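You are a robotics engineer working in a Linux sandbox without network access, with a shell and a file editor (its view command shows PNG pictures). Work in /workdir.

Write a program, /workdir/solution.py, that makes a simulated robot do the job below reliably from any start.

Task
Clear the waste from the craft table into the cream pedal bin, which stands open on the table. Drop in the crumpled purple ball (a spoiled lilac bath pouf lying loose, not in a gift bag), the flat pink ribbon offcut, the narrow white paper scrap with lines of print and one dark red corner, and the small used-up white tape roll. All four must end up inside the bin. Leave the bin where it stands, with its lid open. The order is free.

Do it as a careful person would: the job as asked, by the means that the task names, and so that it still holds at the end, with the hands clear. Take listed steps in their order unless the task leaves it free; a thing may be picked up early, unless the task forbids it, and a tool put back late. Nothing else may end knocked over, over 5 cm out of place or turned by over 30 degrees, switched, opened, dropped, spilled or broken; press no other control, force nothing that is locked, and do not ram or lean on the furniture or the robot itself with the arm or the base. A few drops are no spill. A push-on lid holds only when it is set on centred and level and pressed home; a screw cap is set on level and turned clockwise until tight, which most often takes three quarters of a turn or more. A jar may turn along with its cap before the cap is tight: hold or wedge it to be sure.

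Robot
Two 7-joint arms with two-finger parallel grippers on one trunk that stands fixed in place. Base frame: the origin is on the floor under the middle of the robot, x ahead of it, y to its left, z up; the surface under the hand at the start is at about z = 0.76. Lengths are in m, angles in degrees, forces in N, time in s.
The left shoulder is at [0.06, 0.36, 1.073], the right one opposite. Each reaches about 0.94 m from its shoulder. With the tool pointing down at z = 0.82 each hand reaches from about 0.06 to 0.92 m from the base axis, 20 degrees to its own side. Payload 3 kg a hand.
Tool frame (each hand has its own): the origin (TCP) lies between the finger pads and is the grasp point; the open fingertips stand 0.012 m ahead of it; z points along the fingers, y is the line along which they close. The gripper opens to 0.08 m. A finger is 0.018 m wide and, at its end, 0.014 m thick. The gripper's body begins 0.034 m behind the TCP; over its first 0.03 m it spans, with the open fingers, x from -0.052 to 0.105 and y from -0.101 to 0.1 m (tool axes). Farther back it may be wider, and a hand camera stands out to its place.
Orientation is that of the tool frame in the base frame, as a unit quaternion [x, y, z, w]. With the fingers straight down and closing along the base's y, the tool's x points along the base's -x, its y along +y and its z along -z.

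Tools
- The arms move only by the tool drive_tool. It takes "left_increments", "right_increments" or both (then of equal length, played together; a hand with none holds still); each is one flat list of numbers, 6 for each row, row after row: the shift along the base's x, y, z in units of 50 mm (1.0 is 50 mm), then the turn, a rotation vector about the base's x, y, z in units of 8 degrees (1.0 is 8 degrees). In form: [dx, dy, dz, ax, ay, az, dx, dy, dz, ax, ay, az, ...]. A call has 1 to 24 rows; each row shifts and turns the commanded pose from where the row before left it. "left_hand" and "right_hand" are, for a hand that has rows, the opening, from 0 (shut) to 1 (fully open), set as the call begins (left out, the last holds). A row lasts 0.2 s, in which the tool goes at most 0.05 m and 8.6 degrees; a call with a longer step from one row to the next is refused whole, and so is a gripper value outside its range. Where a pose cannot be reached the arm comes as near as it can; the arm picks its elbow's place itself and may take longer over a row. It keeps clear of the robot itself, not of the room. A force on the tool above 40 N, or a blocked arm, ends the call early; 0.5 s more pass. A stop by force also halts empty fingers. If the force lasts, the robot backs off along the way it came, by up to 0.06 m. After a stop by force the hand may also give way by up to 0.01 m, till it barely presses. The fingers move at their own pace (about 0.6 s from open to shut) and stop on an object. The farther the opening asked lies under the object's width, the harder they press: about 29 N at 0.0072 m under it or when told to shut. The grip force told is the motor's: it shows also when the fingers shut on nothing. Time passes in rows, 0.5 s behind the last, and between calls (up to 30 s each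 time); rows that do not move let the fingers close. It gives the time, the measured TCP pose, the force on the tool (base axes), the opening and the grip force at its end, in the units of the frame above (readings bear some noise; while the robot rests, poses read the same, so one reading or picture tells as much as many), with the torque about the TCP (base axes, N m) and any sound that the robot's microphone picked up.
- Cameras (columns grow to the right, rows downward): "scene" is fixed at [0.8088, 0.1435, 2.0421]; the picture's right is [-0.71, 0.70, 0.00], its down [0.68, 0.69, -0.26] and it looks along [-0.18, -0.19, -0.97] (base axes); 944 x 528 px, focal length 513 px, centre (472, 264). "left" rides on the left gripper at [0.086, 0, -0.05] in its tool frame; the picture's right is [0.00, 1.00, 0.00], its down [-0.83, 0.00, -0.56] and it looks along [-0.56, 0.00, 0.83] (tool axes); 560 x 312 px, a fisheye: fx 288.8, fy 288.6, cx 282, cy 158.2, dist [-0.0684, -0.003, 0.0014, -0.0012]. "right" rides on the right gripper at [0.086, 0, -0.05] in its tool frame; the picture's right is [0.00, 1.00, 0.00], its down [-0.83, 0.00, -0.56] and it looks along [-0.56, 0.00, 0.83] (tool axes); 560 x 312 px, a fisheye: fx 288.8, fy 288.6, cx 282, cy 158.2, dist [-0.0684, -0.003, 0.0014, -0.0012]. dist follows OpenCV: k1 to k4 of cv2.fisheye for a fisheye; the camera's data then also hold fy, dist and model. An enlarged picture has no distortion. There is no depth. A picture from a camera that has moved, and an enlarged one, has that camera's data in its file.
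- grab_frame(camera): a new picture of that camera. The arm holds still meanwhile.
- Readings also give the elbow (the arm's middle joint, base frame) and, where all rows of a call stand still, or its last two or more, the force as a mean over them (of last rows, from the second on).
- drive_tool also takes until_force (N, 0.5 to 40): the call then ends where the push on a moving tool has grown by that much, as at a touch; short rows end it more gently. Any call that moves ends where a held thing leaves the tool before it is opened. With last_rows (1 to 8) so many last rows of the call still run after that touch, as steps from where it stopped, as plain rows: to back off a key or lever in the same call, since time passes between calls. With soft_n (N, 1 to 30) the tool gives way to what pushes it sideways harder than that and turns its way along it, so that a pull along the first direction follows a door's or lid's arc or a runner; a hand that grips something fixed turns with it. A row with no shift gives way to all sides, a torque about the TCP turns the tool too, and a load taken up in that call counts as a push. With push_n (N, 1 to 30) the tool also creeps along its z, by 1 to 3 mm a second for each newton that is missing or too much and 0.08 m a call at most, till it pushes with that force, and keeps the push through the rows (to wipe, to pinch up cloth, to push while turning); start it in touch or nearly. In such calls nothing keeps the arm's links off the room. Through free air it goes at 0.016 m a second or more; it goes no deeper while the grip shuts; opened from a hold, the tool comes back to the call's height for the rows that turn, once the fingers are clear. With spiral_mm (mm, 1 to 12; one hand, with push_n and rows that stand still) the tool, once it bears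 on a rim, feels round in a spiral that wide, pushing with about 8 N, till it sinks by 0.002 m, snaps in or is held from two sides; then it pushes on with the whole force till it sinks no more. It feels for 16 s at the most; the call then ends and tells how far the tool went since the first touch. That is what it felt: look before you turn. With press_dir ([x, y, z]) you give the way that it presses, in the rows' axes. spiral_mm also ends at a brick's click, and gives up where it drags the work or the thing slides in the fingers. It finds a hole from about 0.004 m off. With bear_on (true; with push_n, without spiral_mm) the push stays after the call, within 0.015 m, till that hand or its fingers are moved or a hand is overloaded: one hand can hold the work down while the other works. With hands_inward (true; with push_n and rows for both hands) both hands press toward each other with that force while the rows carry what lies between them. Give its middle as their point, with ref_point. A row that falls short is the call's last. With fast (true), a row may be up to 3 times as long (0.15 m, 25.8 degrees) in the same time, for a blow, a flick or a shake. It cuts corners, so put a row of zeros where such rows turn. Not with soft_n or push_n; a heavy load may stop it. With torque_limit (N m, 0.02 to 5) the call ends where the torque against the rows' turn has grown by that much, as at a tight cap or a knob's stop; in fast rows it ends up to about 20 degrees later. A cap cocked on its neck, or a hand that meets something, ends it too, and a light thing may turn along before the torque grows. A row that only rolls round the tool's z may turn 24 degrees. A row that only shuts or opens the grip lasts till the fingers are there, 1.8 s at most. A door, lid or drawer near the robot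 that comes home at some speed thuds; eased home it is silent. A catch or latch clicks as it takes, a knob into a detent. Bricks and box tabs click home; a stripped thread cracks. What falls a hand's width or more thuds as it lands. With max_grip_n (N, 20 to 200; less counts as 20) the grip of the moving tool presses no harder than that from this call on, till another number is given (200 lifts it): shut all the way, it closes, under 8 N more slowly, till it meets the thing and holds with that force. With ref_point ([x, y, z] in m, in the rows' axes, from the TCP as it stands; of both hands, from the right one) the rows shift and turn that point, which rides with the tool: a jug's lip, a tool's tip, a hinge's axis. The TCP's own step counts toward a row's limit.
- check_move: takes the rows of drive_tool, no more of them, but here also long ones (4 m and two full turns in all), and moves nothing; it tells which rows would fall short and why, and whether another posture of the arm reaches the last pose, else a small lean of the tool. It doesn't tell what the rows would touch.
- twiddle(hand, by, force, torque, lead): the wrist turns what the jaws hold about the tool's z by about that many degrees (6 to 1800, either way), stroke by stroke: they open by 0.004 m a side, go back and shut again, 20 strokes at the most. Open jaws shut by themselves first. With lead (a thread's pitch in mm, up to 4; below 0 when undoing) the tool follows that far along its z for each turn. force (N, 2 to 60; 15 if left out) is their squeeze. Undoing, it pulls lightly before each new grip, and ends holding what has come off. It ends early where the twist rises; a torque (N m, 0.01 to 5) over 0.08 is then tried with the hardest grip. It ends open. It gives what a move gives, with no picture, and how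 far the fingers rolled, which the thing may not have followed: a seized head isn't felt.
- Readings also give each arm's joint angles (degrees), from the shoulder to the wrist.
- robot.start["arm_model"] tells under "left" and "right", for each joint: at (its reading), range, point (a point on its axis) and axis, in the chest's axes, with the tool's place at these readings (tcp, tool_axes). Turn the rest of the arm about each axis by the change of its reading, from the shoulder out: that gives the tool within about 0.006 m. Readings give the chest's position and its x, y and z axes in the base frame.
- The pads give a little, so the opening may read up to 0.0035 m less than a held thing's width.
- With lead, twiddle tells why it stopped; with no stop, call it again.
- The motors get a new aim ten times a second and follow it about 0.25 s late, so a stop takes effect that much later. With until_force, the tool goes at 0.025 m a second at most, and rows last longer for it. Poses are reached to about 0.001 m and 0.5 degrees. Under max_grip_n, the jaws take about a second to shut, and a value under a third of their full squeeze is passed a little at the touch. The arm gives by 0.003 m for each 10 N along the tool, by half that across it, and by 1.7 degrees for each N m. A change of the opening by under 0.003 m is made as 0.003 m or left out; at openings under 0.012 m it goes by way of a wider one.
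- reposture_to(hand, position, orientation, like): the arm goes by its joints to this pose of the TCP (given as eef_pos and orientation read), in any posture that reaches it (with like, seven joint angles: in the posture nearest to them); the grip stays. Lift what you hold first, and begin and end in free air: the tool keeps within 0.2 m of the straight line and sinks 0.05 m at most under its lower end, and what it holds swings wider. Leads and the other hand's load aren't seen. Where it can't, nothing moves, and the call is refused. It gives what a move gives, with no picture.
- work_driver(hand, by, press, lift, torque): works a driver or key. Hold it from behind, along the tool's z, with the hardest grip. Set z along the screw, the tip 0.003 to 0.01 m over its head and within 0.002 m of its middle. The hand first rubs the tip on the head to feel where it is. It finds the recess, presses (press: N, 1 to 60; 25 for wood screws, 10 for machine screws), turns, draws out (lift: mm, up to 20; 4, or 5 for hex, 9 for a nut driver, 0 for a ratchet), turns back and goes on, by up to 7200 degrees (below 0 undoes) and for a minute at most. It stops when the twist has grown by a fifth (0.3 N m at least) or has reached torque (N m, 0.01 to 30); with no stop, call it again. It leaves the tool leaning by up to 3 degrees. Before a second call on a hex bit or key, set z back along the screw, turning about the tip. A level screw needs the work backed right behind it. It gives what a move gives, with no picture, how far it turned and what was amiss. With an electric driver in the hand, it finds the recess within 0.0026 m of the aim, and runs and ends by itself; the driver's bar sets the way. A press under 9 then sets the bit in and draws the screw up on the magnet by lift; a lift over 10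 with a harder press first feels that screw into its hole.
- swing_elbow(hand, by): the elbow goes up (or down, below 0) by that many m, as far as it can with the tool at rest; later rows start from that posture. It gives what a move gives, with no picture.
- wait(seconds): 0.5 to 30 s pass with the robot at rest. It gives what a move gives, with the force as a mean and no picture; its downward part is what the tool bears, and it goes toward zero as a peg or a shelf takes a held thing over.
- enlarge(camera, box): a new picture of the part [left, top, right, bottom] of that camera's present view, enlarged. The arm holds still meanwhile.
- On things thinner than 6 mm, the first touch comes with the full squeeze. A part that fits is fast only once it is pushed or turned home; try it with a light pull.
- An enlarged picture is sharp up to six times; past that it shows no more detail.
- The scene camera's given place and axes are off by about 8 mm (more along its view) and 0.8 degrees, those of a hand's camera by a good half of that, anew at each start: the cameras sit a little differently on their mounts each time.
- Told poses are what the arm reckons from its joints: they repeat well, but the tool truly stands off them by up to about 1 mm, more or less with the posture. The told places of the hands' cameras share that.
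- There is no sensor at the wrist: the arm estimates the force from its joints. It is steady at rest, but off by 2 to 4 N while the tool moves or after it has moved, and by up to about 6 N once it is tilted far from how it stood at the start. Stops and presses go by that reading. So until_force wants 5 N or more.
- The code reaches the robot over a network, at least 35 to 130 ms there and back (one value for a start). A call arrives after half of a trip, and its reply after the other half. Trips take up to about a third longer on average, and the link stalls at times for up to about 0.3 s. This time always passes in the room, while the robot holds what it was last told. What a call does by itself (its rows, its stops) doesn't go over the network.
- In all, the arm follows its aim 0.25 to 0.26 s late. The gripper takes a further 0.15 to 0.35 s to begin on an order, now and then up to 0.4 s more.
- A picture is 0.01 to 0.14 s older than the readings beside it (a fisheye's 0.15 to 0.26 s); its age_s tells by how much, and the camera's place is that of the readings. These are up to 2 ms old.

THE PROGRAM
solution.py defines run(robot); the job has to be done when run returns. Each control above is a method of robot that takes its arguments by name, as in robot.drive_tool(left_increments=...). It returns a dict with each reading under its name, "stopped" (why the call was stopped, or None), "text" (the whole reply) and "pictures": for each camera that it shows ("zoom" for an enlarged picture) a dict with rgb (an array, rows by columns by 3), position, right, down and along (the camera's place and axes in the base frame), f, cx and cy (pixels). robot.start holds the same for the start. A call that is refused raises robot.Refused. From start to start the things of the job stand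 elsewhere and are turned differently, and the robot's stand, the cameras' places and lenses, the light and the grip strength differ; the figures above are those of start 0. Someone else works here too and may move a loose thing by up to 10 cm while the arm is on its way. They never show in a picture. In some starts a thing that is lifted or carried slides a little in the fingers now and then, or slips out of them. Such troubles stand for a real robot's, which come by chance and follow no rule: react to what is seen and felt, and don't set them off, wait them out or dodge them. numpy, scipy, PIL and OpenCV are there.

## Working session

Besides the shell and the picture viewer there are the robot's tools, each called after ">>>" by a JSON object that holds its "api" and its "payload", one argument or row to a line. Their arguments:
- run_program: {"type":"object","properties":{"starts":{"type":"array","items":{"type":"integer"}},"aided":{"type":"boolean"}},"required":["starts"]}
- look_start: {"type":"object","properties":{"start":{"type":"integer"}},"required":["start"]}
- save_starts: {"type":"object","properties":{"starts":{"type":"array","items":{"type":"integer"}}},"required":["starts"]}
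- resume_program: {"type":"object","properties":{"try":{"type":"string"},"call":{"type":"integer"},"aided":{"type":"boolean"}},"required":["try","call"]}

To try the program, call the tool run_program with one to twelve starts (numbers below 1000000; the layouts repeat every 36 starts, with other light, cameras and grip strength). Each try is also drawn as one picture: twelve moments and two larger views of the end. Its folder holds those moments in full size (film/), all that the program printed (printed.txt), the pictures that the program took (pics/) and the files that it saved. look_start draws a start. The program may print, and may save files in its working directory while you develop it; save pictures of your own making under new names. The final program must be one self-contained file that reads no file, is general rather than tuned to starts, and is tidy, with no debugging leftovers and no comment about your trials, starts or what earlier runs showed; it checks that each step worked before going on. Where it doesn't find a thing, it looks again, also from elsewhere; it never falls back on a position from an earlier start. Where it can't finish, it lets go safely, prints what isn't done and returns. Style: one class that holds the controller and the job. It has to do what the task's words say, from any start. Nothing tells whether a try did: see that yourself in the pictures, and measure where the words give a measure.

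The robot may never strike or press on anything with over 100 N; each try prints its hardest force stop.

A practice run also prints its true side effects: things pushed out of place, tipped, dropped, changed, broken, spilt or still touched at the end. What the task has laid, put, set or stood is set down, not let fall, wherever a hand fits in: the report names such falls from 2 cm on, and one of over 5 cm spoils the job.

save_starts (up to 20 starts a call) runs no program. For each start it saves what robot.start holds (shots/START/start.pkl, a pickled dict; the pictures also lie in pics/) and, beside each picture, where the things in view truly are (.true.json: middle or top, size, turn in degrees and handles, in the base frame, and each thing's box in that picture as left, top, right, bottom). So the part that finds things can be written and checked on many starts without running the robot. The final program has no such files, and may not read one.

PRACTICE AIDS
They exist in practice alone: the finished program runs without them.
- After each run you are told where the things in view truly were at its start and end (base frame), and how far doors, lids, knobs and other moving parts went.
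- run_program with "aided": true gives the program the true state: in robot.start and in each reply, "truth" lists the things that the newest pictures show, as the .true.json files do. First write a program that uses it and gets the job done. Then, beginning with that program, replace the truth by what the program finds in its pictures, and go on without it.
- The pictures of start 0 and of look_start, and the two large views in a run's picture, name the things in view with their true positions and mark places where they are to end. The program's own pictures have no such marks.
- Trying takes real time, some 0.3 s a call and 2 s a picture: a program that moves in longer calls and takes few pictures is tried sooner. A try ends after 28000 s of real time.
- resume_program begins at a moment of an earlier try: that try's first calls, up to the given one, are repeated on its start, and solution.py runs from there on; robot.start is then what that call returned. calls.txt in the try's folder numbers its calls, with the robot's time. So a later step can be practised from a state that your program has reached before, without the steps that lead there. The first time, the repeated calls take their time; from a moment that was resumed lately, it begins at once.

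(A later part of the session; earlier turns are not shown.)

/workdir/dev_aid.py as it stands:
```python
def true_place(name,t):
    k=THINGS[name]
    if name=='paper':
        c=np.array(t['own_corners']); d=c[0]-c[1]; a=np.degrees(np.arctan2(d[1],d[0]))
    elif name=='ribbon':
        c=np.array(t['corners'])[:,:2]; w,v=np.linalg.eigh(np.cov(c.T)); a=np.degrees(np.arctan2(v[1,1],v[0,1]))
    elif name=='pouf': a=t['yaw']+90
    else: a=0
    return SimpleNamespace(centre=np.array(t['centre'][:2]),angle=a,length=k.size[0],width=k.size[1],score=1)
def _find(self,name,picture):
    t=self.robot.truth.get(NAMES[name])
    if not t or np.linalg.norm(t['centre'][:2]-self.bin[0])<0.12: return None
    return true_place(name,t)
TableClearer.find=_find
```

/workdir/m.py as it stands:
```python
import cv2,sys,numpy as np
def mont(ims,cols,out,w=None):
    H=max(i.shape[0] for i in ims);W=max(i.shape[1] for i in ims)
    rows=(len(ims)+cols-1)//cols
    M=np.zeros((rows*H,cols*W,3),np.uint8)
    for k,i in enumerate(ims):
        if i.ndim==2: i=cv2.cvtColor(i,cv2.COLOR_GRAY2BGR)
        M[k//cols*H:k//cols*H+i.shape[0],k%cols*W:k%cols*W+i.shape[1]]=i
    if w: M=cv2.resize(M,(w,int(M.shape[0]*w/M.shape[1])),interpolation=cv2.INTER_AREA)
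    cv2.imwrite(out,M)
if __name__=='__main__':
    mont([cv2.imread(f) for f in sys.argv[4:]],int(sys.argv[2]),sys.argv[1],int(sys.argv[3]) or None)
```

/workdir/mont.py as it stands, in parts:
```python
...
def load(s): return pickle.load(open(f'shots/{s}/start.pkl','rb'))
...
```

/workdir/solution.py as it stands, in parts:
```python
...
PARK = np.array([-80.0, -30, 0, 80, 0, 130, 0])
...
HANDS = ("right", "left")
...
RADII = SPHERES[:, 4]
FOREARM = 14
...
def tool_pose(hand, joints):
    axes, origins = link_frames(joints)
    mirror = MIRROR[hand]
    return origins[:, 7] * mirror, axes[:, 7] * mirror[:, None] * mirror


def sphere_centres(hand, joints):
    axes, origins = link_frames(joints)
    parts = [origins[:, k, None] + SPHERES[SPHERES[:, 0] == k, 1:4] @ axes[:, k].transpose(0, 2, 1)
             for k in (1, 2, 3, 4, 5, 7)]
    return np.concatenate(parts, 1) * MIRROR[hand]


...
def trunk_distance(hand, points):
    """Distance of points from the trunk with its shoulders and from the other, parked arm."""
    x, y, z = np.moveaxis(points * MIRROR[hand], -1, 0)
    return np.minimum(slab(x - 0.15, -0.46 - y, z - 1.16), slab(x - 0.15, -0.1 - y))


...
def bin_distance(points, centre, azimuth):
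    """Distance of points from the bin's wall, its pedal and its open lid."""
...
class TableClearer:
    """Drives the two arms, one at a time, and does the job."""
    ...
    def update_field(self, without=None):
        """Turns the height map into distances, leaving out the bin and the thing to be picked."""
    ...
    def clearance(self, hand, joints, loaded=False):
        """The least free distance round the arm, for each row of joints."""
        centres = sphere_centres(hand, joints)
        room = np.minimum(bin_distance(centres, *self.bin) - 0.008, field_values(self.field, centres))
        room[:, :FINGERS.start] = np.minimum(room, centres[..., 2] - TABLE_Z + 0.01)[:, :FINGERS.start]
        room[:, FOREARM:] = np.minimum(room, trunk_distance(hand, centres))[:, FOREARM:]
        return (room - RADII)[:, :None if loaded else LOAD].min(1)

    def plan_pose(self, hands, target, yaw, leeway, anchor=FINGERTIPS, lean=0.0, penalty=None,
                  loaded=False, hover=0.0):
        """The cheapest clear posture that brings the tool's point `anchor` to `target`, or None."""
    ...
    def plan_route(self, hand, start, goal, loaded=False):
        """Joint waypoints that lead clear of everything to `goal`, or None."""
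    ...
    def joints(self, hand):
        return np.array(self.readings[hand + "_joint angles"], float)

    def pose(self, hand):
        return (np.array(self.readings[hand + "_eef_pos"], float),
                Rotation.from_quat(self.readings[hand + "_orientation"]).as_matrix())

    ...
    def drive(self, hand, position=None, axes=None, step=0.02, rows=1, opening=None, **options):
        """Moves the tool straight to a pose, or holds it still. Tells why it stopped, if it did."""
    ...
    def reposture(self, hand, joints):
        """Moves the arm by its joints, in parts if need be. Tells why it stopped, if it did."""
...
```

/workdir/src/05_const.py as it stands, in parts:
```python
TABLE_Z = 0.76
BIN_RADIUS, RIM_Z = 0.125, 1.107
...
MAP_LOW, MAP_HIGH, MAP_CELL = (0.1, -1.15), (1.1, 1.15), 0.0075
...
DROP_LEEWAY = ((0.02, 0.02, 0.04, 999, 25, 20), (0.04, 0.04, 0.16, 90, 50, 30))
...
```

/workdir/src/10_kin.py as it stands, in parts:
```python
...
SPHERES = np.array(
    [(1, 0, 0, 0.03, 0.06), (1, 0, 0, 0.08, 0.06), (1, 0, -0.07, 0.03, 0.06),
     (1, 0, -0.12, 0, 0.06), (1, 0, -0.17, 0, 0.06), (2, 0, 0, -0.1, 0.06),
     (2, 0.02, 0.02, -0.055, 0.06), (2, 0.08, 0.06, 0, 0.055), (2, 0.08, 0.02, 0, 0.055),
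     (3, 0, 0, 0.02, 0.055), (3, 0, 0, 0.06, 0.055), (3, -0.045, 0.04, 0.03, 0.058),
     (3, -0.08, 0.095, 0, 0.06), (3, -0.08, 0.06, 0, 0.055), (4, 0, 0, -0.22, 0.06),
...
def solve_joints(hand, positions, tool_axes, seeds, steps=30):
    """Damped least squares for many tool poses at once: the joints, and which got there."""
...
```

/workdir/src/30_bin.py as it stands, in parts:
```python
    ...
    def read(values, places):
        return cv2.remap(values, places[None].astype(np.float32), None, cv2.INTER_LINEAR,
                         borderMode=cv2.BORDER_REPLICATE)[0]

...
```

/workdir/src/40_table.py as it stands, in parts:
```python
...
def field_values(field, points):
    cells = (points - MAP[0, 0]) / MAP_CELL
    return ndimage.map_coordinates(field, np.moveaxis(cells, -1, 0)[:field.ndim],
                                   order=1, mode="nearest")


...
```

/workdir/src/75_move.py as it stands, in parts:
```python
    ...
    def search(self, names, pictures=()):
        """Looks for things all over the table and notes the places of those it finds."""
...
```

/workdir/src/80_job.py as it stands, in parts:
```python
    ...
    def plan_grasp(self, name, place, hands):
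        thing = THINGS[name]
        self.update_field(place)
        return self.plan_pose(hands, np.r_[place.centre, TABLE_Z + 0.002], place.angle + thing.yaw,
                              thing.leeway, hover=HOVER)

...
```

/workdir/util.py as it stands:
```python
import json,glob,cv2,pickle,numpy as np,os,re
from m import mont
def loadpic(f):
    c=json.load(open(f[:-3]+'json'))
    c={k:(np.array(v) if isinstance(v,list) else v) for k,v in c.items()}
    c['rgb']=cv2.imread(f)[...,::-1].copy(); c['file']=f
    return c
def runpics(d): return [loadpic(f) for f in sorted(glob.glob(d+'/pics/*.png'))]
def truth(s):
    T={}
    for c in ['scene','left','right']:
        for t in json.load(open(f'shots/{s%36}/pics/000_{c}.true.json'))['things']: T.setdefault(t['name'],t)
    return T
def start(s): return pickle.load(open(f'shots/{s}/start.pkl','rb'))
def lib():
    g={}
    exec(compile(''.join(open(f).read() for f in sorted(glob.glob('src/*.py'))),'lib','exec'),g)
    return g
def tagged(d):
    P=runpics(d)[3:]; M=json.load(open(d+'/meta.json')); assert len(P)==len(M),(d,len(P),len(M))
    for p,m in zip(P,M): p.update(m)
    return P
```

```bash
cd /workdir; cat > probe2.py <<'E'

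import json
def run(robot):
    J=TableClearer(robot); out=[]
    for hand in HANDS:
        p=J.pose(hand)[0]; J.drive(hand,np.r_[p[:2],1.43],step=0.04)
    for hand in HANDS: J.reposture(hand,PARK)
    def go(hand,q):
        p,a=tool_pose(hand,q); q0=J.joints(hand); t0=J.readings['t']
        try: J.readings=robot.reposture_to(hand=hand,position=p[0].tolist(),like=list(map(float,q)),orientation=Rotation.from_matrix(a[0]).as_quat().tolist()); r=J.joints(hand).tolist()
        except robot.Refused as e: r=None
        out.append((hand,q0.tolist(),list(map(float,q)),r,J.readings['t']-t0)); return r
    def creep(hand,q):
        q=np.array(q,float); q0=J.joints(hand); n=int(np.abs(q-q0).max()//25)+1
        for k in range(1,n+1): go(hand,q0+(q-q0)*k/n)
    cases=[([-43,-19,4,82,-2,92,-72],[-13,-8,12,84,-3,55,-145]),([-19,13,21,48,-45,72,-113],[4,27,26,37,-61,53,-152]),([-44,-16,15,84,-16,91,-63],[-9,-3,29,88,-31,52,-127]),(PARK,[19,-31,-27,89,-2,92,-4])]
    for a,b in cases:
        for k in range(2):
            creep('left',a); r=go('left',np.array(b,float)); print(a,b,r and np.round(r))
    rng=np.random.default_rng(0)
    lo=np.array([-80,-35,-60,35,-70,40,-180.]); hi=np.array([70,40,60,120,70,140,100.])
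    n=0
    while n<260:
        q0=J.joints('left'); s=rng.choice([15,30,50,80])
        q=q0+rng.uniform(-s,s,7)
        if (q<lo).any() and (q0>=lo).all() or (q>hi).any() and (q0<=hi).all(): continue
        q=np.clip(q,lo,hi)
        path=np.linspace(q0,q,20); c=sphere_centres('left',path); p,a=tool_pose('left',path)
        if (c[:,FOREARM:,2]-RADII[FOREARM:]).min()<1.39 and p[:,2].min()<1.45 or a[-1,2,2]>-0.5 or (trunk_distance('left',c)-RADII)[:,FOREARM:].min()<0.03: continue
        go('left',q); n+=1
    json.dump(out,open('legs.json','w'))
E
cat src/*.py probe2.py > solution.py
```

```text
(no output)
```

>>> {"api": "run_program", "payload": {
  "starts": [0],
  "aided": true
}}

```text
start 0: the simulator could not run this start; take another
```

```bash
cd /workdir; ls -t runs | head -3; ls runs/$(ls -t runs | head -1) | head; tail -5 solution.py; ps aux --sort=-%cpu | head -5
```

```text
014_start0
013_start31
013_start10
pics
printed.txt
solution.py
        q=np.clip(q,lo,hi)
        path=np.linspace(q0,q,20); c=sphere_centres('left',path); p,a=tool_pose('left',path)
        if (c[:,FOREARM:,2]-RADII[FOREARM:]).min()<1.39 and p[:,2].min()<1.45 or a[-1,2,2]>-0.5 or (trunk_distance('left',c)-RADII)[:,FOREARM:].min()<0.03: continue
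        go('left',q); n+=1
    json.dump(out,open('legs.json','w'))
USER       PID %CPU %MEM    VSZ   RSS TTY      STAT START   TIME COMMAND
root         1  0.2  0.3  65116 13300 ?        S<Ll 09:28   1:50 /process_api --firecracker-init --addr 0.0.0.0:2024 --max-ws-buffer-size 32768 --block-local-connections --log-vsock-port 5002 --control-vsock-port 5001 --listen-vsock-port 2024 --tcp-readiness-only --auth-required
root      3621  0.1  0.0      0     0 ?        I    22:26   0:01 [kdamond.0]
root        41  0.0  0.0      0     0 ?        S    09:28   0:12 [kcompactd0]
```

```bash
cd /workdir; cat runs/014_start0/printed.txt | head -30; ls runs/014_start0/pics; cat > t6.py <<'E'
from util import *
g=lib(); globals().update(g)
# does the sampler of the probe ever accept from the last case's end posture?
rng=np.random.default_rng(0)
lo=np.array([-80,-35,-60,35,-70,40,-180.]); hi=np.array([70,40,60,120,70,140,100.])
for q0 in ([19,-31,-27,89,-2,92,-4],[-41,-25,6,88,25,97,-23],[-48,45,115,84,-91,87,-110]):
  q0=np.array(q0,float); ok=0
  for i in range(2000):
    s=rng.choice([15,30,50,80]); q=q0+rng.uniform(-s,s,7)
    if (q<lo).any() and (q0>=lo).all() or (q>hi).any() and (q0<=hi).all(): continue
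    q=np.clip(q,lo,hi); path=np.linspace(q0,q,20); c=sphere_centres('left',path); p,a=tool_pose('left',path)
    if (c[:,FOREARM:,2]-RADII[FOREARM:]).min()<1.39 and p[:,2].min()<1.45 or a[-1,2,2]>-0.5 or (trunk_distance('left',c)-RADII)[:,FOREARM:].min()<0.03: continue
    ok+=1
  print(q0,ok)
E
timeout 100 python3 t6.py
```

```text
[-43, -19, 4, 82, -2, 92, -72] [-13, -8, 12, 84, -3, 55, -145] None
[-43, -19, 4, 82, -2, 92, -72] [-13, -8, 12, 84, -3, 55, -145] None
[-19, 13, 21, 48, -45, 72, -113] [4, 27, 26, 37, -61, 53, -152] [   4.   27.   28.   37.  -62.   54. -152.]
[-19, 13, 21, 48, -45, 72, -113] [4, 27, 26, 37, -61, 53, -152] [   5.   27.   24.   37.  -59.   53. -152.]
[-44, -16, 15, 84, -16, 91, -63] [-9, -3, 29, 88, -31, 52, -127] [ -49.   44.  115.   84.  -90.   86. -110.]
[-44, -16, 15, 84, -16, 91, -63] [-9, -3, 29, 88, -31, 52, -127] [ -49.   44.  115.   84.  -89.   86. -110.]
[-80. -30.   0.  80.   0. 130.   0.] [19, -31, -27, 89, -2, 92, -4] [-41. -25.   6.  88.  25.  97. -23.]
[-80. -30.   0.  80.   0. 130.   0.] [19, -31, -27, 89, -2, 92, -4] [-40. -25.   6.  88.  25.  97. -23.]
000_left.json
000_left.png
000_right.json
000_right.png
000_scene.json
000_scene.png
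[ 19. -31. -27.  89.  -2.  92.  -4.] 315
[-41. -25.   6.  88.  25.  97. -23.] 411
[ -48.   45.  115.   84.  -91.   87. -110.] 0
```

```bash
cd /workdir; grep -h ">> survey" runs/013_*/log.txt | cut -c1-90; cat > dev_guard.py <<'E'

import resource as _res
_res.setrlimit(_res.RLIMIT_CPU,(900,900))
E
cat > probe2.py <<'E'

import json
def run(robot):
    J=TableClearer(robot); out=[]; H='right'; B=(np.array([0.386,0.286]),np.radians(329))
    for hand in HANDS:
        p=J.pose(hand)[0]; J.drive(hand,np.r_[p[:2],1.43],step=0.04)
    for hand in HANDS: J.reposture(hand,PARK)
    def go(hand,q):
        p,a=tool_pose(hand,q); q0=J.joints(hand); t0=J.readings['t']
        try: J.readings=robot.reposture_to(hand=hand,position=p[0].tolist(),like=list(map(float,q)),orientation=Rotation.from_matrix(a[0]).as_quat().tolist()); r=J.joints(hand).tolist()
        except robot.Refused as e: r=None
        out.append((hand,q0.tolist(),list(map(float,q)),r,J.readings['t']-t0)); return r
    rng=np.random.default_rng(0)
    lo=np.array([-80,-38,-60,35,-70,35,-185.]); hi=np.array([70,50,60,135,70,140,100.])
    def ok(q):
        c=sphere_centres(H,q); p,a=tool_pose(H,q)
        return ((c[:,FOREARM:,2]-RADII[FOREARM:]).min(1)>1.14)&(a[:,2,2]<-0.55)&((trunk_distance(H,c)-RADII)[:,FOREARM:].min(1)>0.03)&((bin_distance(c,*B)-RADII).min(1)>0.1)
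    pool=rng.uniform(lo,hi,(20000,7)); pool=pool[ok(pool)]
    for n in range(420):
        q0=J.joints(H); s=[15,25,40,70][n%4]
        for k in range(30):
            d=pool[rng.integers(len(pool))]-q0; q=q0+d*min(1,s/np.abs(d).max())
            if ok(np.linspace(q0,q,8)[1:]).all(): break
        else: q=q0+(PARK-q0)*min(1,25/np.abs(PARK-q0).max())
        go(H,q)
    json.dump(out,open('legs.json','w'))
E
cat src/*.py dev_guard.py probe2.py > solution.py
```

```text
>> survey ((array([ 0.572, -0.019]), np.float64(188.0)), np.float64(0.43750000000000033), 
>> survey ((array([0.378, 0.337]), np.float64(308.0)), np.float64(0.2500000000000001), {'r
>> survey ((array([0.377, 0.233]), np.float64(248.99999999999997)), np.float64(0.242500000
>> survey ((array([0.582, 0.008]), np.float64(220.0)), np.float64(0.45250000000000035), {'
>> survey ((array([0.386, 0.286]), np.float64(329.0)), np.float64(0.2500000000000001), {'r
>> survey ((array([ 0.356, -0.242]), np.float64(76.0)), np.float64(0.19000000000000009), {
>> survey ((array([0.431, 0.055]), np.float64(202.0)), np.float64(0.2500000000000001), {'r
>> survey ((array([0.574, 0.08 ]), np.float64(166.0)), np.float64(0.45250000000000035), {'
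>> survey ((array([0.503, 0.264]), np.float64(69.0)), np.float64(0.3550000000000002), {'ri
>> survey ((array([0.534, 0.001]), np.float64(94.0)), np.float64(0.33250000000000024), {'r
>> survey ((array([0.494, 0.267]), np.float64(279.0)), np.float64(0.40000000000000024), {'
>> survey ((array([0.47 , 0.196]), np.float64(62.0)), np.float64(0.29500000000000015), {'r
```

>>> {"api": "run_program", "payload": {
  "starts": [17],
  "aided": true
}}

```text
start 17: the program ran to its end; ended at 802 s after 424 calls; force stops 0; side effects: none; picture: runs/015_start17/film.png
truly, at the start (base frame, m): packed bath pouf middle [0.452, -0.021, 0.772], turned 0.0 degrees; pedal bin middle [0.388, 0.28, 0.932], turned -120.0 degrees; paper scrap middle [0.633, -0.052, 0.761], its own corners [[0.679, -0.016, 0.76], [0.574, -0.05, 0.76], [0.586, -0.088, 0.76], [0.691, -0.054, 0.76]], 100% lying open; ribbon offcut middle [0.64, 0.083, 0.762]; tape roll middle [0.523, 0.611, 0.769], turned -40.0 degrees; pedal bin lid middle [0.516, 0.206, 1.234], turned to 94.0 degrees (shut 0.0, open 94.0); empty gift bag back handle middle [0.415, -0.248, 1.007], turned -88.0 degrees; empty gift bag front handle middle [0.415, -0.281, 1.001], turned -90.0 degrees
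truly, at the end (base frame, m): packed bath pouf middle [0.452, -0.021, 0.772], turned 0.0 degrees; pedal bin middle [0.388, 0.28, 0.932], turned -120.0 degrees; paper scrap middle [0.633, -0.052, 0.761], its own corners [[0.679, -0.016, 0.76], [0.574, -0.05, 0.76], [0.586, -0.088, 0.76], [0.691, -0.054, 0.76]], 100% lying open; ribbon offcut middle [0.64, 0.083, 0.762]; tape roll middle [0.523, 0.611, 0.769], turned -40.0 degrees; empty gift bag front handle middle [0.415, -0.281, 1.001], turned -90.0 degrees; empty gift bag back handle middle [0.415, -0.248, 1.007], turned -88.0 degrees; spray button middle [0.47, -0.455, 0.943], slid to -0.0 (shut 0.0, open 0.004); clear cap middle [0.47, -0.455, 0.933], turned -90.0 degrees; bottle cap middle [0.475, -0.375, 0.914], turned -80.0 degrees
truly, parts that move: pedal bin lid turns from 0 (shut) to 94 (open) degrees: 94 at the start, 94 to 94 on the way, 94 at the end; spray button slides from 0 (shut) to 4 (open) mm: -0 at the start, -0 to -0 on the way, -0 at the end; printer lid turns from 0 (shut) to 105 (open) degrees: -0 at the start, -0 to -0 on the way, -0 at the end; print key slides from 0 (shut) to 4 (open) mm: -0 at the start, -0 to -0 on the way, -0 at the end; price dial turns from -40 (shut) to 40 (open) degrees: -40 at the start, -40 to -40 on the way, -40 at the end; power slider slides from 0 (shut) to 12 (open) mm: 0 at the start, 0 to 0 on the way, 0 at the end
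```

```bash
cd /workdir; cat > t7.py <<'E'
from util import *
g=lib(); globals().update(g); np.set_printoptions(precision=2,suppress=True,linewidth=200)
D=json.load(open('runs/015_start17/legs.json'))
S={}
for h,q0,q,r,dt in D:
    q0,q=np.array(q0),np.array(q); m=np.abs(q-q0).max()
    if r is None: off=9
    else:
        c=sphere_centres(h,np.array([q,r])); off=np.linalg.norm(c[0]-c[1],axis=1).max()
    k=int(np.searchsorted([16,26,41],m)); S.setdefault(k,[]).append(off)
    if off>0.03:
        p,a=tool_pose(h,np.linspace(q0,q,10)); tilt=np.degrees(np.arccos(-a[:,2,2]))
        print('%.2f'%off,int(m),np.round(q0),np.round(q),r and np.round(np.array(r)-q),p[0],p[-1],np.round(tilt[[0,4,-1]]))
for k in sorted(S): a=np.array(S[k]); print(k,len(a),(a>0.03).sum(),(a==9).sum(),np.percentile(a,[50,90]))
E
python3 t7.py
```

```text
0.03 70 [-51.   9.   5.  68. -30.  98. -59.] [-24.  -3. -14.  64.  40. 112. -13.] [-22.  -0.  21.   0.   1.   0.  -1.] [ 0.39 -0.86  1.38] [ 0.5  -0.53  1.5 ] [29.  6. 37.]
0.03 40 [-49.   2. -23.  66.   6. 102. -96.] [ -9.  -1. -29.  60. -14. 101. -92.] [-23.   0.  22.  -0.   0.  -0.  -0.] [ 0.26 -0.86  1.42] [ 0.43 -0.73  1.5 ] [11. 14. 23.]
9.00 59 [-32.  -1.  -7.  60. -14. 101. -92.] [-73.  -9.  23.  96.   3.  41. -93.] None [ 0.43 -0.73  1.5 ] [ 0.49 -0.83  1.44] [24. 35. 51.]
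9.00 70 [-20. -16.  10.  99.   9. 100. -72.] [ 50.  33. -49.  53.  67.  79. -76.] None [ 0.5  -0.39  1.32] [0.71 0.03 1.36] [ 7. 34. 48.]
9.00 37 [ -9.  -5. -47.  65. -16.  92. -13.] [-25.  20. -58.  62.  16.  56.  25.] None [ 0.29 -0.85  1.5 ] [ 0.32 -1.03  1.48] [29. 37. 51.]
9.00 64 [ 16.   8.   8.  49.  21. 130.  -5.] [ 53.  34. -57.  47. -27. 111. -14.] None [ 0.45 -0.11  1.46] [ 0.65 -0.29  1.39] [19. 10. 52.]
0.04 40 [-28.   9.  -2.  63. -20.  95. -46.] [ 12.  -2. -22.  68. -14. 115. -15.] [-28.  -0.  27.   0.   1.  -0.  -1.] [ 0.54 -0.73  1.4 ] [ 0.52 -0.5   1.42] [24. 19. 12.]
0.03 52 [ -8.  -4.  -3.  70.  12. 121. -27.] [ 39.  26. -46.  36.  65. 123. -59.] [-14.  -3.  31.  -0. -17.  -4.   3.] [ 0.5  -0.4   1.42] [ 0.55 -0.05  1.44] [13. 28. 36.]
0.03 66 [ -1.   1.   8.  74. -28. 102. -53.] [-37.  30. -58.  48. -34. 126. -93.] [-11.  -5.  24.  -1. -12.   4.   4.] [ 0.6  -0.39  1.38] [ 0.08 -0.87  1.42] [27. 35. 54.]
0 105 0 0 [0.   0.01]
1 105 0 0 [0.   0.01]
2 107 3 1 [0.   0.01]
3 103 6 3 [0.   0.02]
```

```bash
cd /workdir; cat > off.py <<'E'
# offline planning harness
from util import *
import time
g=lib(); globals().update(g); np.set_printoptions(precision=3,suppress=True,linewidth=200)
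exec(open('dev_aid.py').read().split('def _find')[0])
NAMES={'ribbon':'ribbon offcut','pouf':'packed bath pouf','paper':'paper scrap','tape':'tape roll'}
def world(d):
    s=int(d.split('start')[-1])
    l=[x for x in open(d+'/log.txt') if x.startswith('>> survey')][0]
    m=re.search(r'array\(\[(.*?)\]\), np.float64\((.*?)\)\), np.float64\((.*?)\)',l)
    J=TableClearer(SimpleNamespace(start={h+'_joint angles':PARK for h in HANDS}))
    J.bin=(np.array(m[1].split(','),float),np.radians(float(m[2]))); J.table_front=float(m[3]); J.heights=np.load(d+'/heights.npy')
    T=truth(s); J.places={n:true_place(n,T[v]) for n,v in NAMES.items() if v in T}; J.update_field()
    return J
E
cat > t8.py <<'E'
from off import *
for s in (1,10,14,17,31):
    J=world(f'runs/013_start{s}')
    for name in ('paper',):
        if name not in J.places: print(s,'no',name); continue
        G=J.plan_grasp(name,J.places[name],HANDS); h=G.hand
        spot=J.plan_pose([h], np.r_[J.bin[0], RIM_Z + 0.01], 0, DROP_LEEWAY, loaded=True)
        print(s,name,h,np.round(G.joints),G.room,'hover room',J.clearance(h,G.joints[None]),J.clearance(h,G.joints[None],True),'spot',np.round(spot.joints),spot.room)
        for loaded in (False,True):
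            t=time.time(); r=J.plan_route(h,G.joints,spot.joints,loaded); print('   ',loaded,r is not None and len(r),time.time()-t)
E
timeout 500 python3 t8.py
```

```text
1 paper left [ 78.  47. -50. 109.  84.  43. -91.] 0.015929326683282855 hover room [0.016] [0.016] spot [  3. -37.   0. 142.   0.  84. -35.] 0.04243881413523882
    False 3 0.9111506938934326
    True 3 2.232513427734375
10 paper right [ 51.  36. -16. 104. -16.  46. 109.] 0.006401004537940026 hover room [0.006] [0.006] spot [  67.   29.  -10.   56.    6.  102. -128.] 0.02383576260067887
    False False 3.7428414821624756
    True False 3.6230337619781494
14 paper right [  8.  51.   2.  76. -36.  53. 100.] 0.014159841731190682 hover room [0.014] [0.014] spot [ 86.  34. -58.  77.  -0.  90. -91.] 0.02993786334905598
    False False 3.865934133529663
    True False 3.8023993968963623
17 paper left [ 69.  41. -39. 109.  77.  37. -92.] 0.014277860790491105 hover room [0.016] [0.016] spot [-16. -39.  21. 142.  16.  83.  -0.] 0.04134581098082671
    False 3 0.8754367828369141
    True 4 3.6468493938446045
31 paper right [ 37.  66.  -6.  47. -19.  70. 102.] 0.008998545154929162 hover room [0.009] [0.009] spot [ 67.  40. -11.  55. -14.  81. -84.] 0.03702937672895345
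    False False 3.583202362060547
    True False 3.6954240798950195
```

```bash
cd /workdir; cat > t9.py <<'E'
from off import *
ims=[]
for s in (1,10,14,17,31,0):
    J=world(f'runs/013_start{s}'); name='paper'
    G=J.plan_grasp(name,J.places[name],HANDS); h=G.hand
    q=solve_joints(h,G.position[None],G.axes[None],G.joints[None])[0][0]
    H=J.heights; im=cv2.applyColorMap((H/0.36*255).astype(np.uint8),cv2.COLORMAP_VIRIDIS); K=8
    im=cv2.resize(im,None,fx=K,fy=K,interpolation=cv2.INTER_NEAREST)
    px=lambda p:(int(((p[1]-MAP_LOW[1])/MAP_CELL+.5)*K),int(((p[0]-MAP_LOW[0])/MAP_CELL+.5)*K))
    for lab,j in (('grasp',q),('hover',G.joints)):
        c=sphere_centres(h,j[None])[0]; r=field_values(J.field,c)-RADII; r[-1]=1; k=np.argsort(r)[:3]
        print(s,h,lab,G.offsets,[(int(i),SPHERES[i].round(3).tolist(),round(float(r[i]),3),round(c[i,2]-TABLE_Z,3)) for i in k])
        if lab=='hover':
            for i in range(len(c)-1):
                if c[i,2]<TABLE_Z+.4: cv2.circle(im,px(c[i]),int(RADII[i]/MAP_CELL*K),(0,0,255) if i in k else (255,255,255),1)
    x,y=px(J.places[name].centre); cv2.circle(im,(x,y),4,(0,255,255),-1)
    im=np.pad(im,((300,300),(300,300),(0,0)))[y+300-280:y+300+220,x+300-280:x+300+280][::-1,::-1]; ims.append(im)
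cv2.imwrite('v/a.png',np.vstack([np.hstack(ims[:3]),np.hstack(ims[3:])]))
E
timeout 500 python3 t9.py
```

```text
1 left grasp [ 0.005  0.002  0.     3.979 25.809  0.   ] [(46, [7.0, -0.042, -0.008, -0.054, 0.013], 0.016, np.float64(0.08)), (48, [7.0, -0.042, 0.008, -0.054, 0.013], 0.018, np.float64(0.08)), (54, [7.0, 0.0, 0.0, 0.002, 0.012], 0.027, np.float64(0.011))]
1 left hover [ 0.005  0.002  0.     3.979 25.809  0.   ] [(28, [7.0, -0.056, -0.056, -0.122, 0.024], 0.063, np.float64(0.224)), (53, [7.0, 0.0, -0.046, 0.002, 0.012], 0.067, np.float64(0.088)), (46, [7.0, -0.042, -0.008, -0.054, 0.013], 0.067, np.float64(0.156))]
10 right grasp [ 0.005  0.008  0.    12.    20.762  0.   ] [(46, [7.0, -0.042, -0.008, -0.054, 0.013], 0.006, np.float64(0.079)), (48, [7.0, -0.042, 0.008, -0.054, 0.013], 0.009, np.float64(0.079)), (47, [7.0, -0.042, -0.008, -0.074, 0.013], 0.014, np.float64(0.097))]
10 right hover [ 0.005  0.008  0.    12.    20.762  0.   ] [(46, [7.0, -0.042, -0.008, -0.054, 0.013], 0.047, np.float64(0.158)), (48, [7.0, -0.042, 0.008, -0.054, 0.013], 0.047, np.float64(0.158)), (49, [7.0, -0.042, 0.008, -0.074, 0.013], 0.056, np.float64(0.177))]
14 right grasp [ 0.007  0.001  0.     2.172 26.745  0.   ] [(46, [7.0, -0.042, -0.008, -0.054, 0.013], 0.014, np.float64(0.08)), (48, [7.0, -0.042, 0.008, -0.054, 0.013], 0.018, np.float64(0.08)), (47, [7.0, -0.042, -0.008, -0.074, 0.013], 0.024, np.float64(0.098))]
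14 right hover [ 0.007  0.001  0.     2.172 26.745  0.   ] [(48, [7.0, -0.042, 0.008, -0.054, 0.013], 0.06, np.float64(0.156)), (46, [7.0, -0.042, -0.008, -0.054, 0.013], 0.062, np.float64(0.156)), (54, [7.0, 0.0, 0.0, 0.002, 0.012], 0.066, np.float64(0.087))]
17 left grasp [ 0.004  0.005  0.     2.293 26.171  0.   ] [(48, [7.0, -0.042, 0.008, -0.054, 0.013], 0.014, np.float64(0.08)), (46, [7.0, -0.042, -0.008, -0.054, 0.013], 0.015, np.float64(0.08)), (54, [7.0, 0.0, 0.0, 0.002, 0.012], 0.027, np.float64(0.011))]
17 left hover [ 0.004  0.005  0.     2.293 26.171  0.   ] [(28, [7.0, -0.056, -0.056, -0.122, 0.024], 0.063, np.float64(0.223)), (54, [7.0, 0.0, 0.0, 0.002, 0.012], 0.065, np.float64(0.087)), (46, [7.0, -0.042, -0.008, -0.054, 0.013], 0.067, np.float64(0.156))]
31 right grasp [ 0.006  0.016  0.    11.647 22.838  0.   ] [(46, [7.0, -0.042, -0.008, -0.054, 0.013], 0.009, np.float64(0.079)), (48, [7.0, -0.042, 0.008, -0.054, 0.013], 0.014, np.float64(0.079)), (47, [7.0, -0.042, -0.008, -0.074, 0.013], 0.02, np.float64(0.098))]
31 right hover [ 0.006  0.016  0.    11.647 22.838  0.   ] [(54, [7.0, 0.0, 0.0, 0.002, 0.012], 0.061, np.float64(0.09)), (53, [7.0, 0.0, -0.046, 0.002, 0.012], 0.068, np.float64(0.09)), (51, [7.0, 0.0, 0.0, -0.022, 0.014], 0.073, np.float64(0.112))]
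0 right grasp [ 0.006 -0.003  0.     3.893 27.048  0.   ] [(46, [7.0, -0.042, -0.008, -0.054, 0.013], 0.014, np.float64(0.08)), (48, [7.0, -0.042, 0.008, -0.054, 0.013], 0.019, np.float64(0.08)), (47, [7.0, -0.042, -0.008, -0.074, 0.013], 0.025, np.float64(0.098))]
0 right hover [ 0.006 -0.003  0.     3.893 27.048  0.   ] [(48, [7.0, -0.042, 0.008, -0.054, 0.013], 0.063, np.float64(0.156)), (46, [7.0, -0.042, -0.008, -0.054, 0.013], 0.064, np.float64(0.156)), (54, [7.0, 0.0, 0.0, 0.002, 0.012], 0.066, np.float64(0.087))]
```

View /workdir/v/a.png

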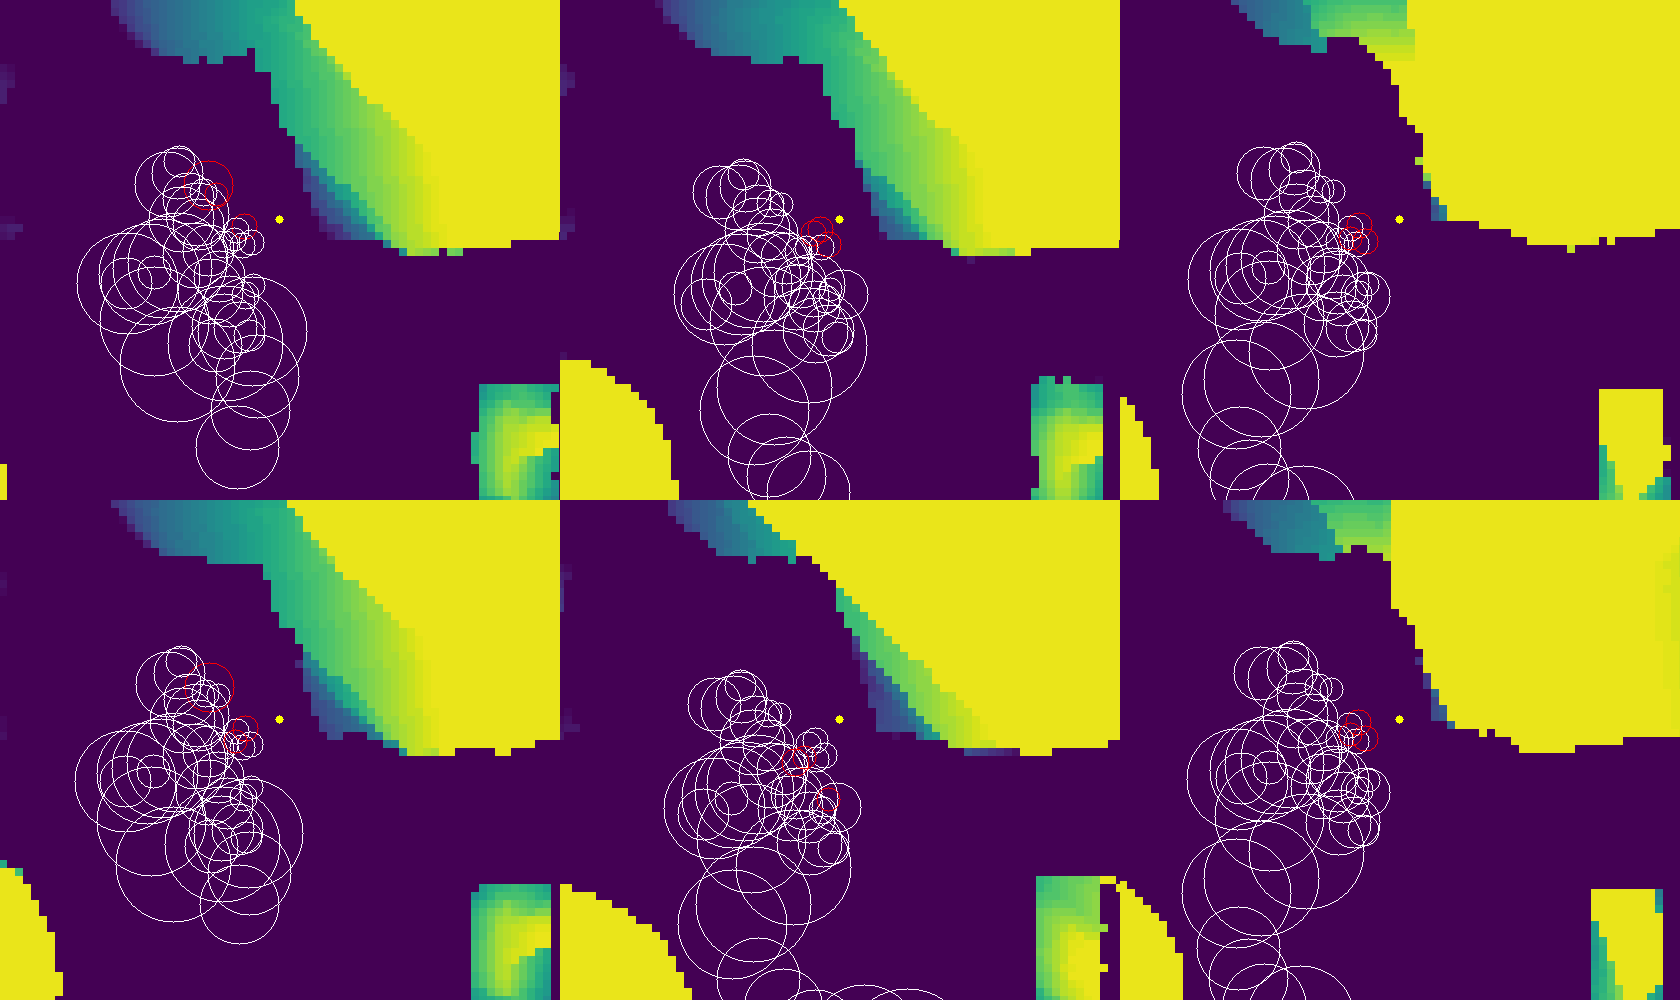

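```bash
cd /workdir; cat > t9.py <<'E'
from off import *
for s in (1,10,14,17,31,0,18,33):
    J=world(f'runs/013_start{s}'); name='paper'
    for h in HANDS:
        G=J.plan_grasp(name,J.places[name],[h])
        if not G: print(s,h,None); continue
        q=solve_joints(h,G.position[None],G.axes[None],G.joints[None])[0][0]
        o=[]
        for lab,j in (('grasp',q),('hover',G.joints)):
            c=sphere_centres(h,j[None])[0]; r=bin_distance(c,*J.bin)-RADII-.008; i=r.argmin(); t=(trunk_distance(h,c)-RADII)[FOREARM:].min()
            o.append('%s bin sphere %d %.3f z%.2f trunk %.3f'%(lab,i,r[i],c[i,2],t))
        print(s,h,'cost %.1f'%G.cost,G.offsets[3:5],np.round(G.joints),*o)
E
timeout 500 python3 t9.py
```

```text
1 right cost 12.7 [ 5.056 25.811] [ 83.  57. -55.  96.  24.  55.  93.] grasp bin sphere 14 0.082 z1.10 trunk 0.130 hover bin sphere 16 0.046 z1.08 trunk 0.105
1 left cost 12.3 [ 3.979 25.809] [ 78.  47. -50. 109.  84.  43. -91.] grasp bin sphere 10 0.048 z1.22 trunk 0.144 hover bin sphere 14 0.016 z1.18 trunk 0.125
10 right cost 24.0 [12.    20.762] [ 51.  36. -16. 104. -16.  46. 109.] grasp bin sphere 15 0.047 z1.11 trunk 0.195 hover bin sphere 17 0.006 z1.10 trunk 0.168
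10 left None
14 right cost 14.4 [ 2.172 26.745] [  8.  51.   2.  76. -36.  53. 100.] grasp bin sphere 12 0.058 z1.15 trunk 0.343 hover bin sphere 15 0.014 z1.14 trunk 0.324
14 left None
17 right cost 13.9 [ 0.289 26.593] [ 80.  56. -52.  94.  20.  57.  99.] grasp bin sphere 18 0.044 z0.96 trunk 0.137 hover bin sphere 18 0.015 z1.03 trunk 0.115
17 left cost 13.0 [ 2.293 26.171] [ 69.  41. -39. 109.  77.  37. -92.] grasp bin sphere 14 0.043 z1.13 trunk 0.159 hover bin sphere 14 0.016 z1.20 trunk 0.140
31 right cost 23.5 [11.647 22.838] [ 37.  66.  -6.  47. -19.  70. 102.] grasp bin sphere 20 0.041 z0.94 trunk 0.278 hover bin sphere 20 0.009 z1.02 trunk 0.261
31 left None
0 right cost 14.2 [ 3.893 27.048] [  9.  51.   0.  76. -34.  52.  98.] grasp bin sphere 18 0.048 z0.96 trunk 0.343 hover bin sphere 18 0.014 z1.04 trunk 0.324
0 left None
18 right cost 12.0 [-2.68  26.383] [-38.  30.  -1. 116. -52.  19.  84.] grasp bin sphere 1 0.060 z1.07 trunk 0.239 hover bin sphere 1 0.060 z1.07 trunk 0.203
18 left None
33 right cost 18.7 [10.913 21.903] [ 47.  41. -20.  96. -12.  47. 102.] grasp bin sphere 20 0.041 z0.94 trunk 0.233 hover bin sphere 20 0.011 z1.02 trunk 0.206
33 left cost 13.4 [-1.667 26.118] [ 72.  60. -53.  90.  85.  54. -88.] grasp bin sphere 14 0.016 z1.08 trunk 0.180 hover bin sphere 21 0.015 z1.03 trunk 0.166
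```

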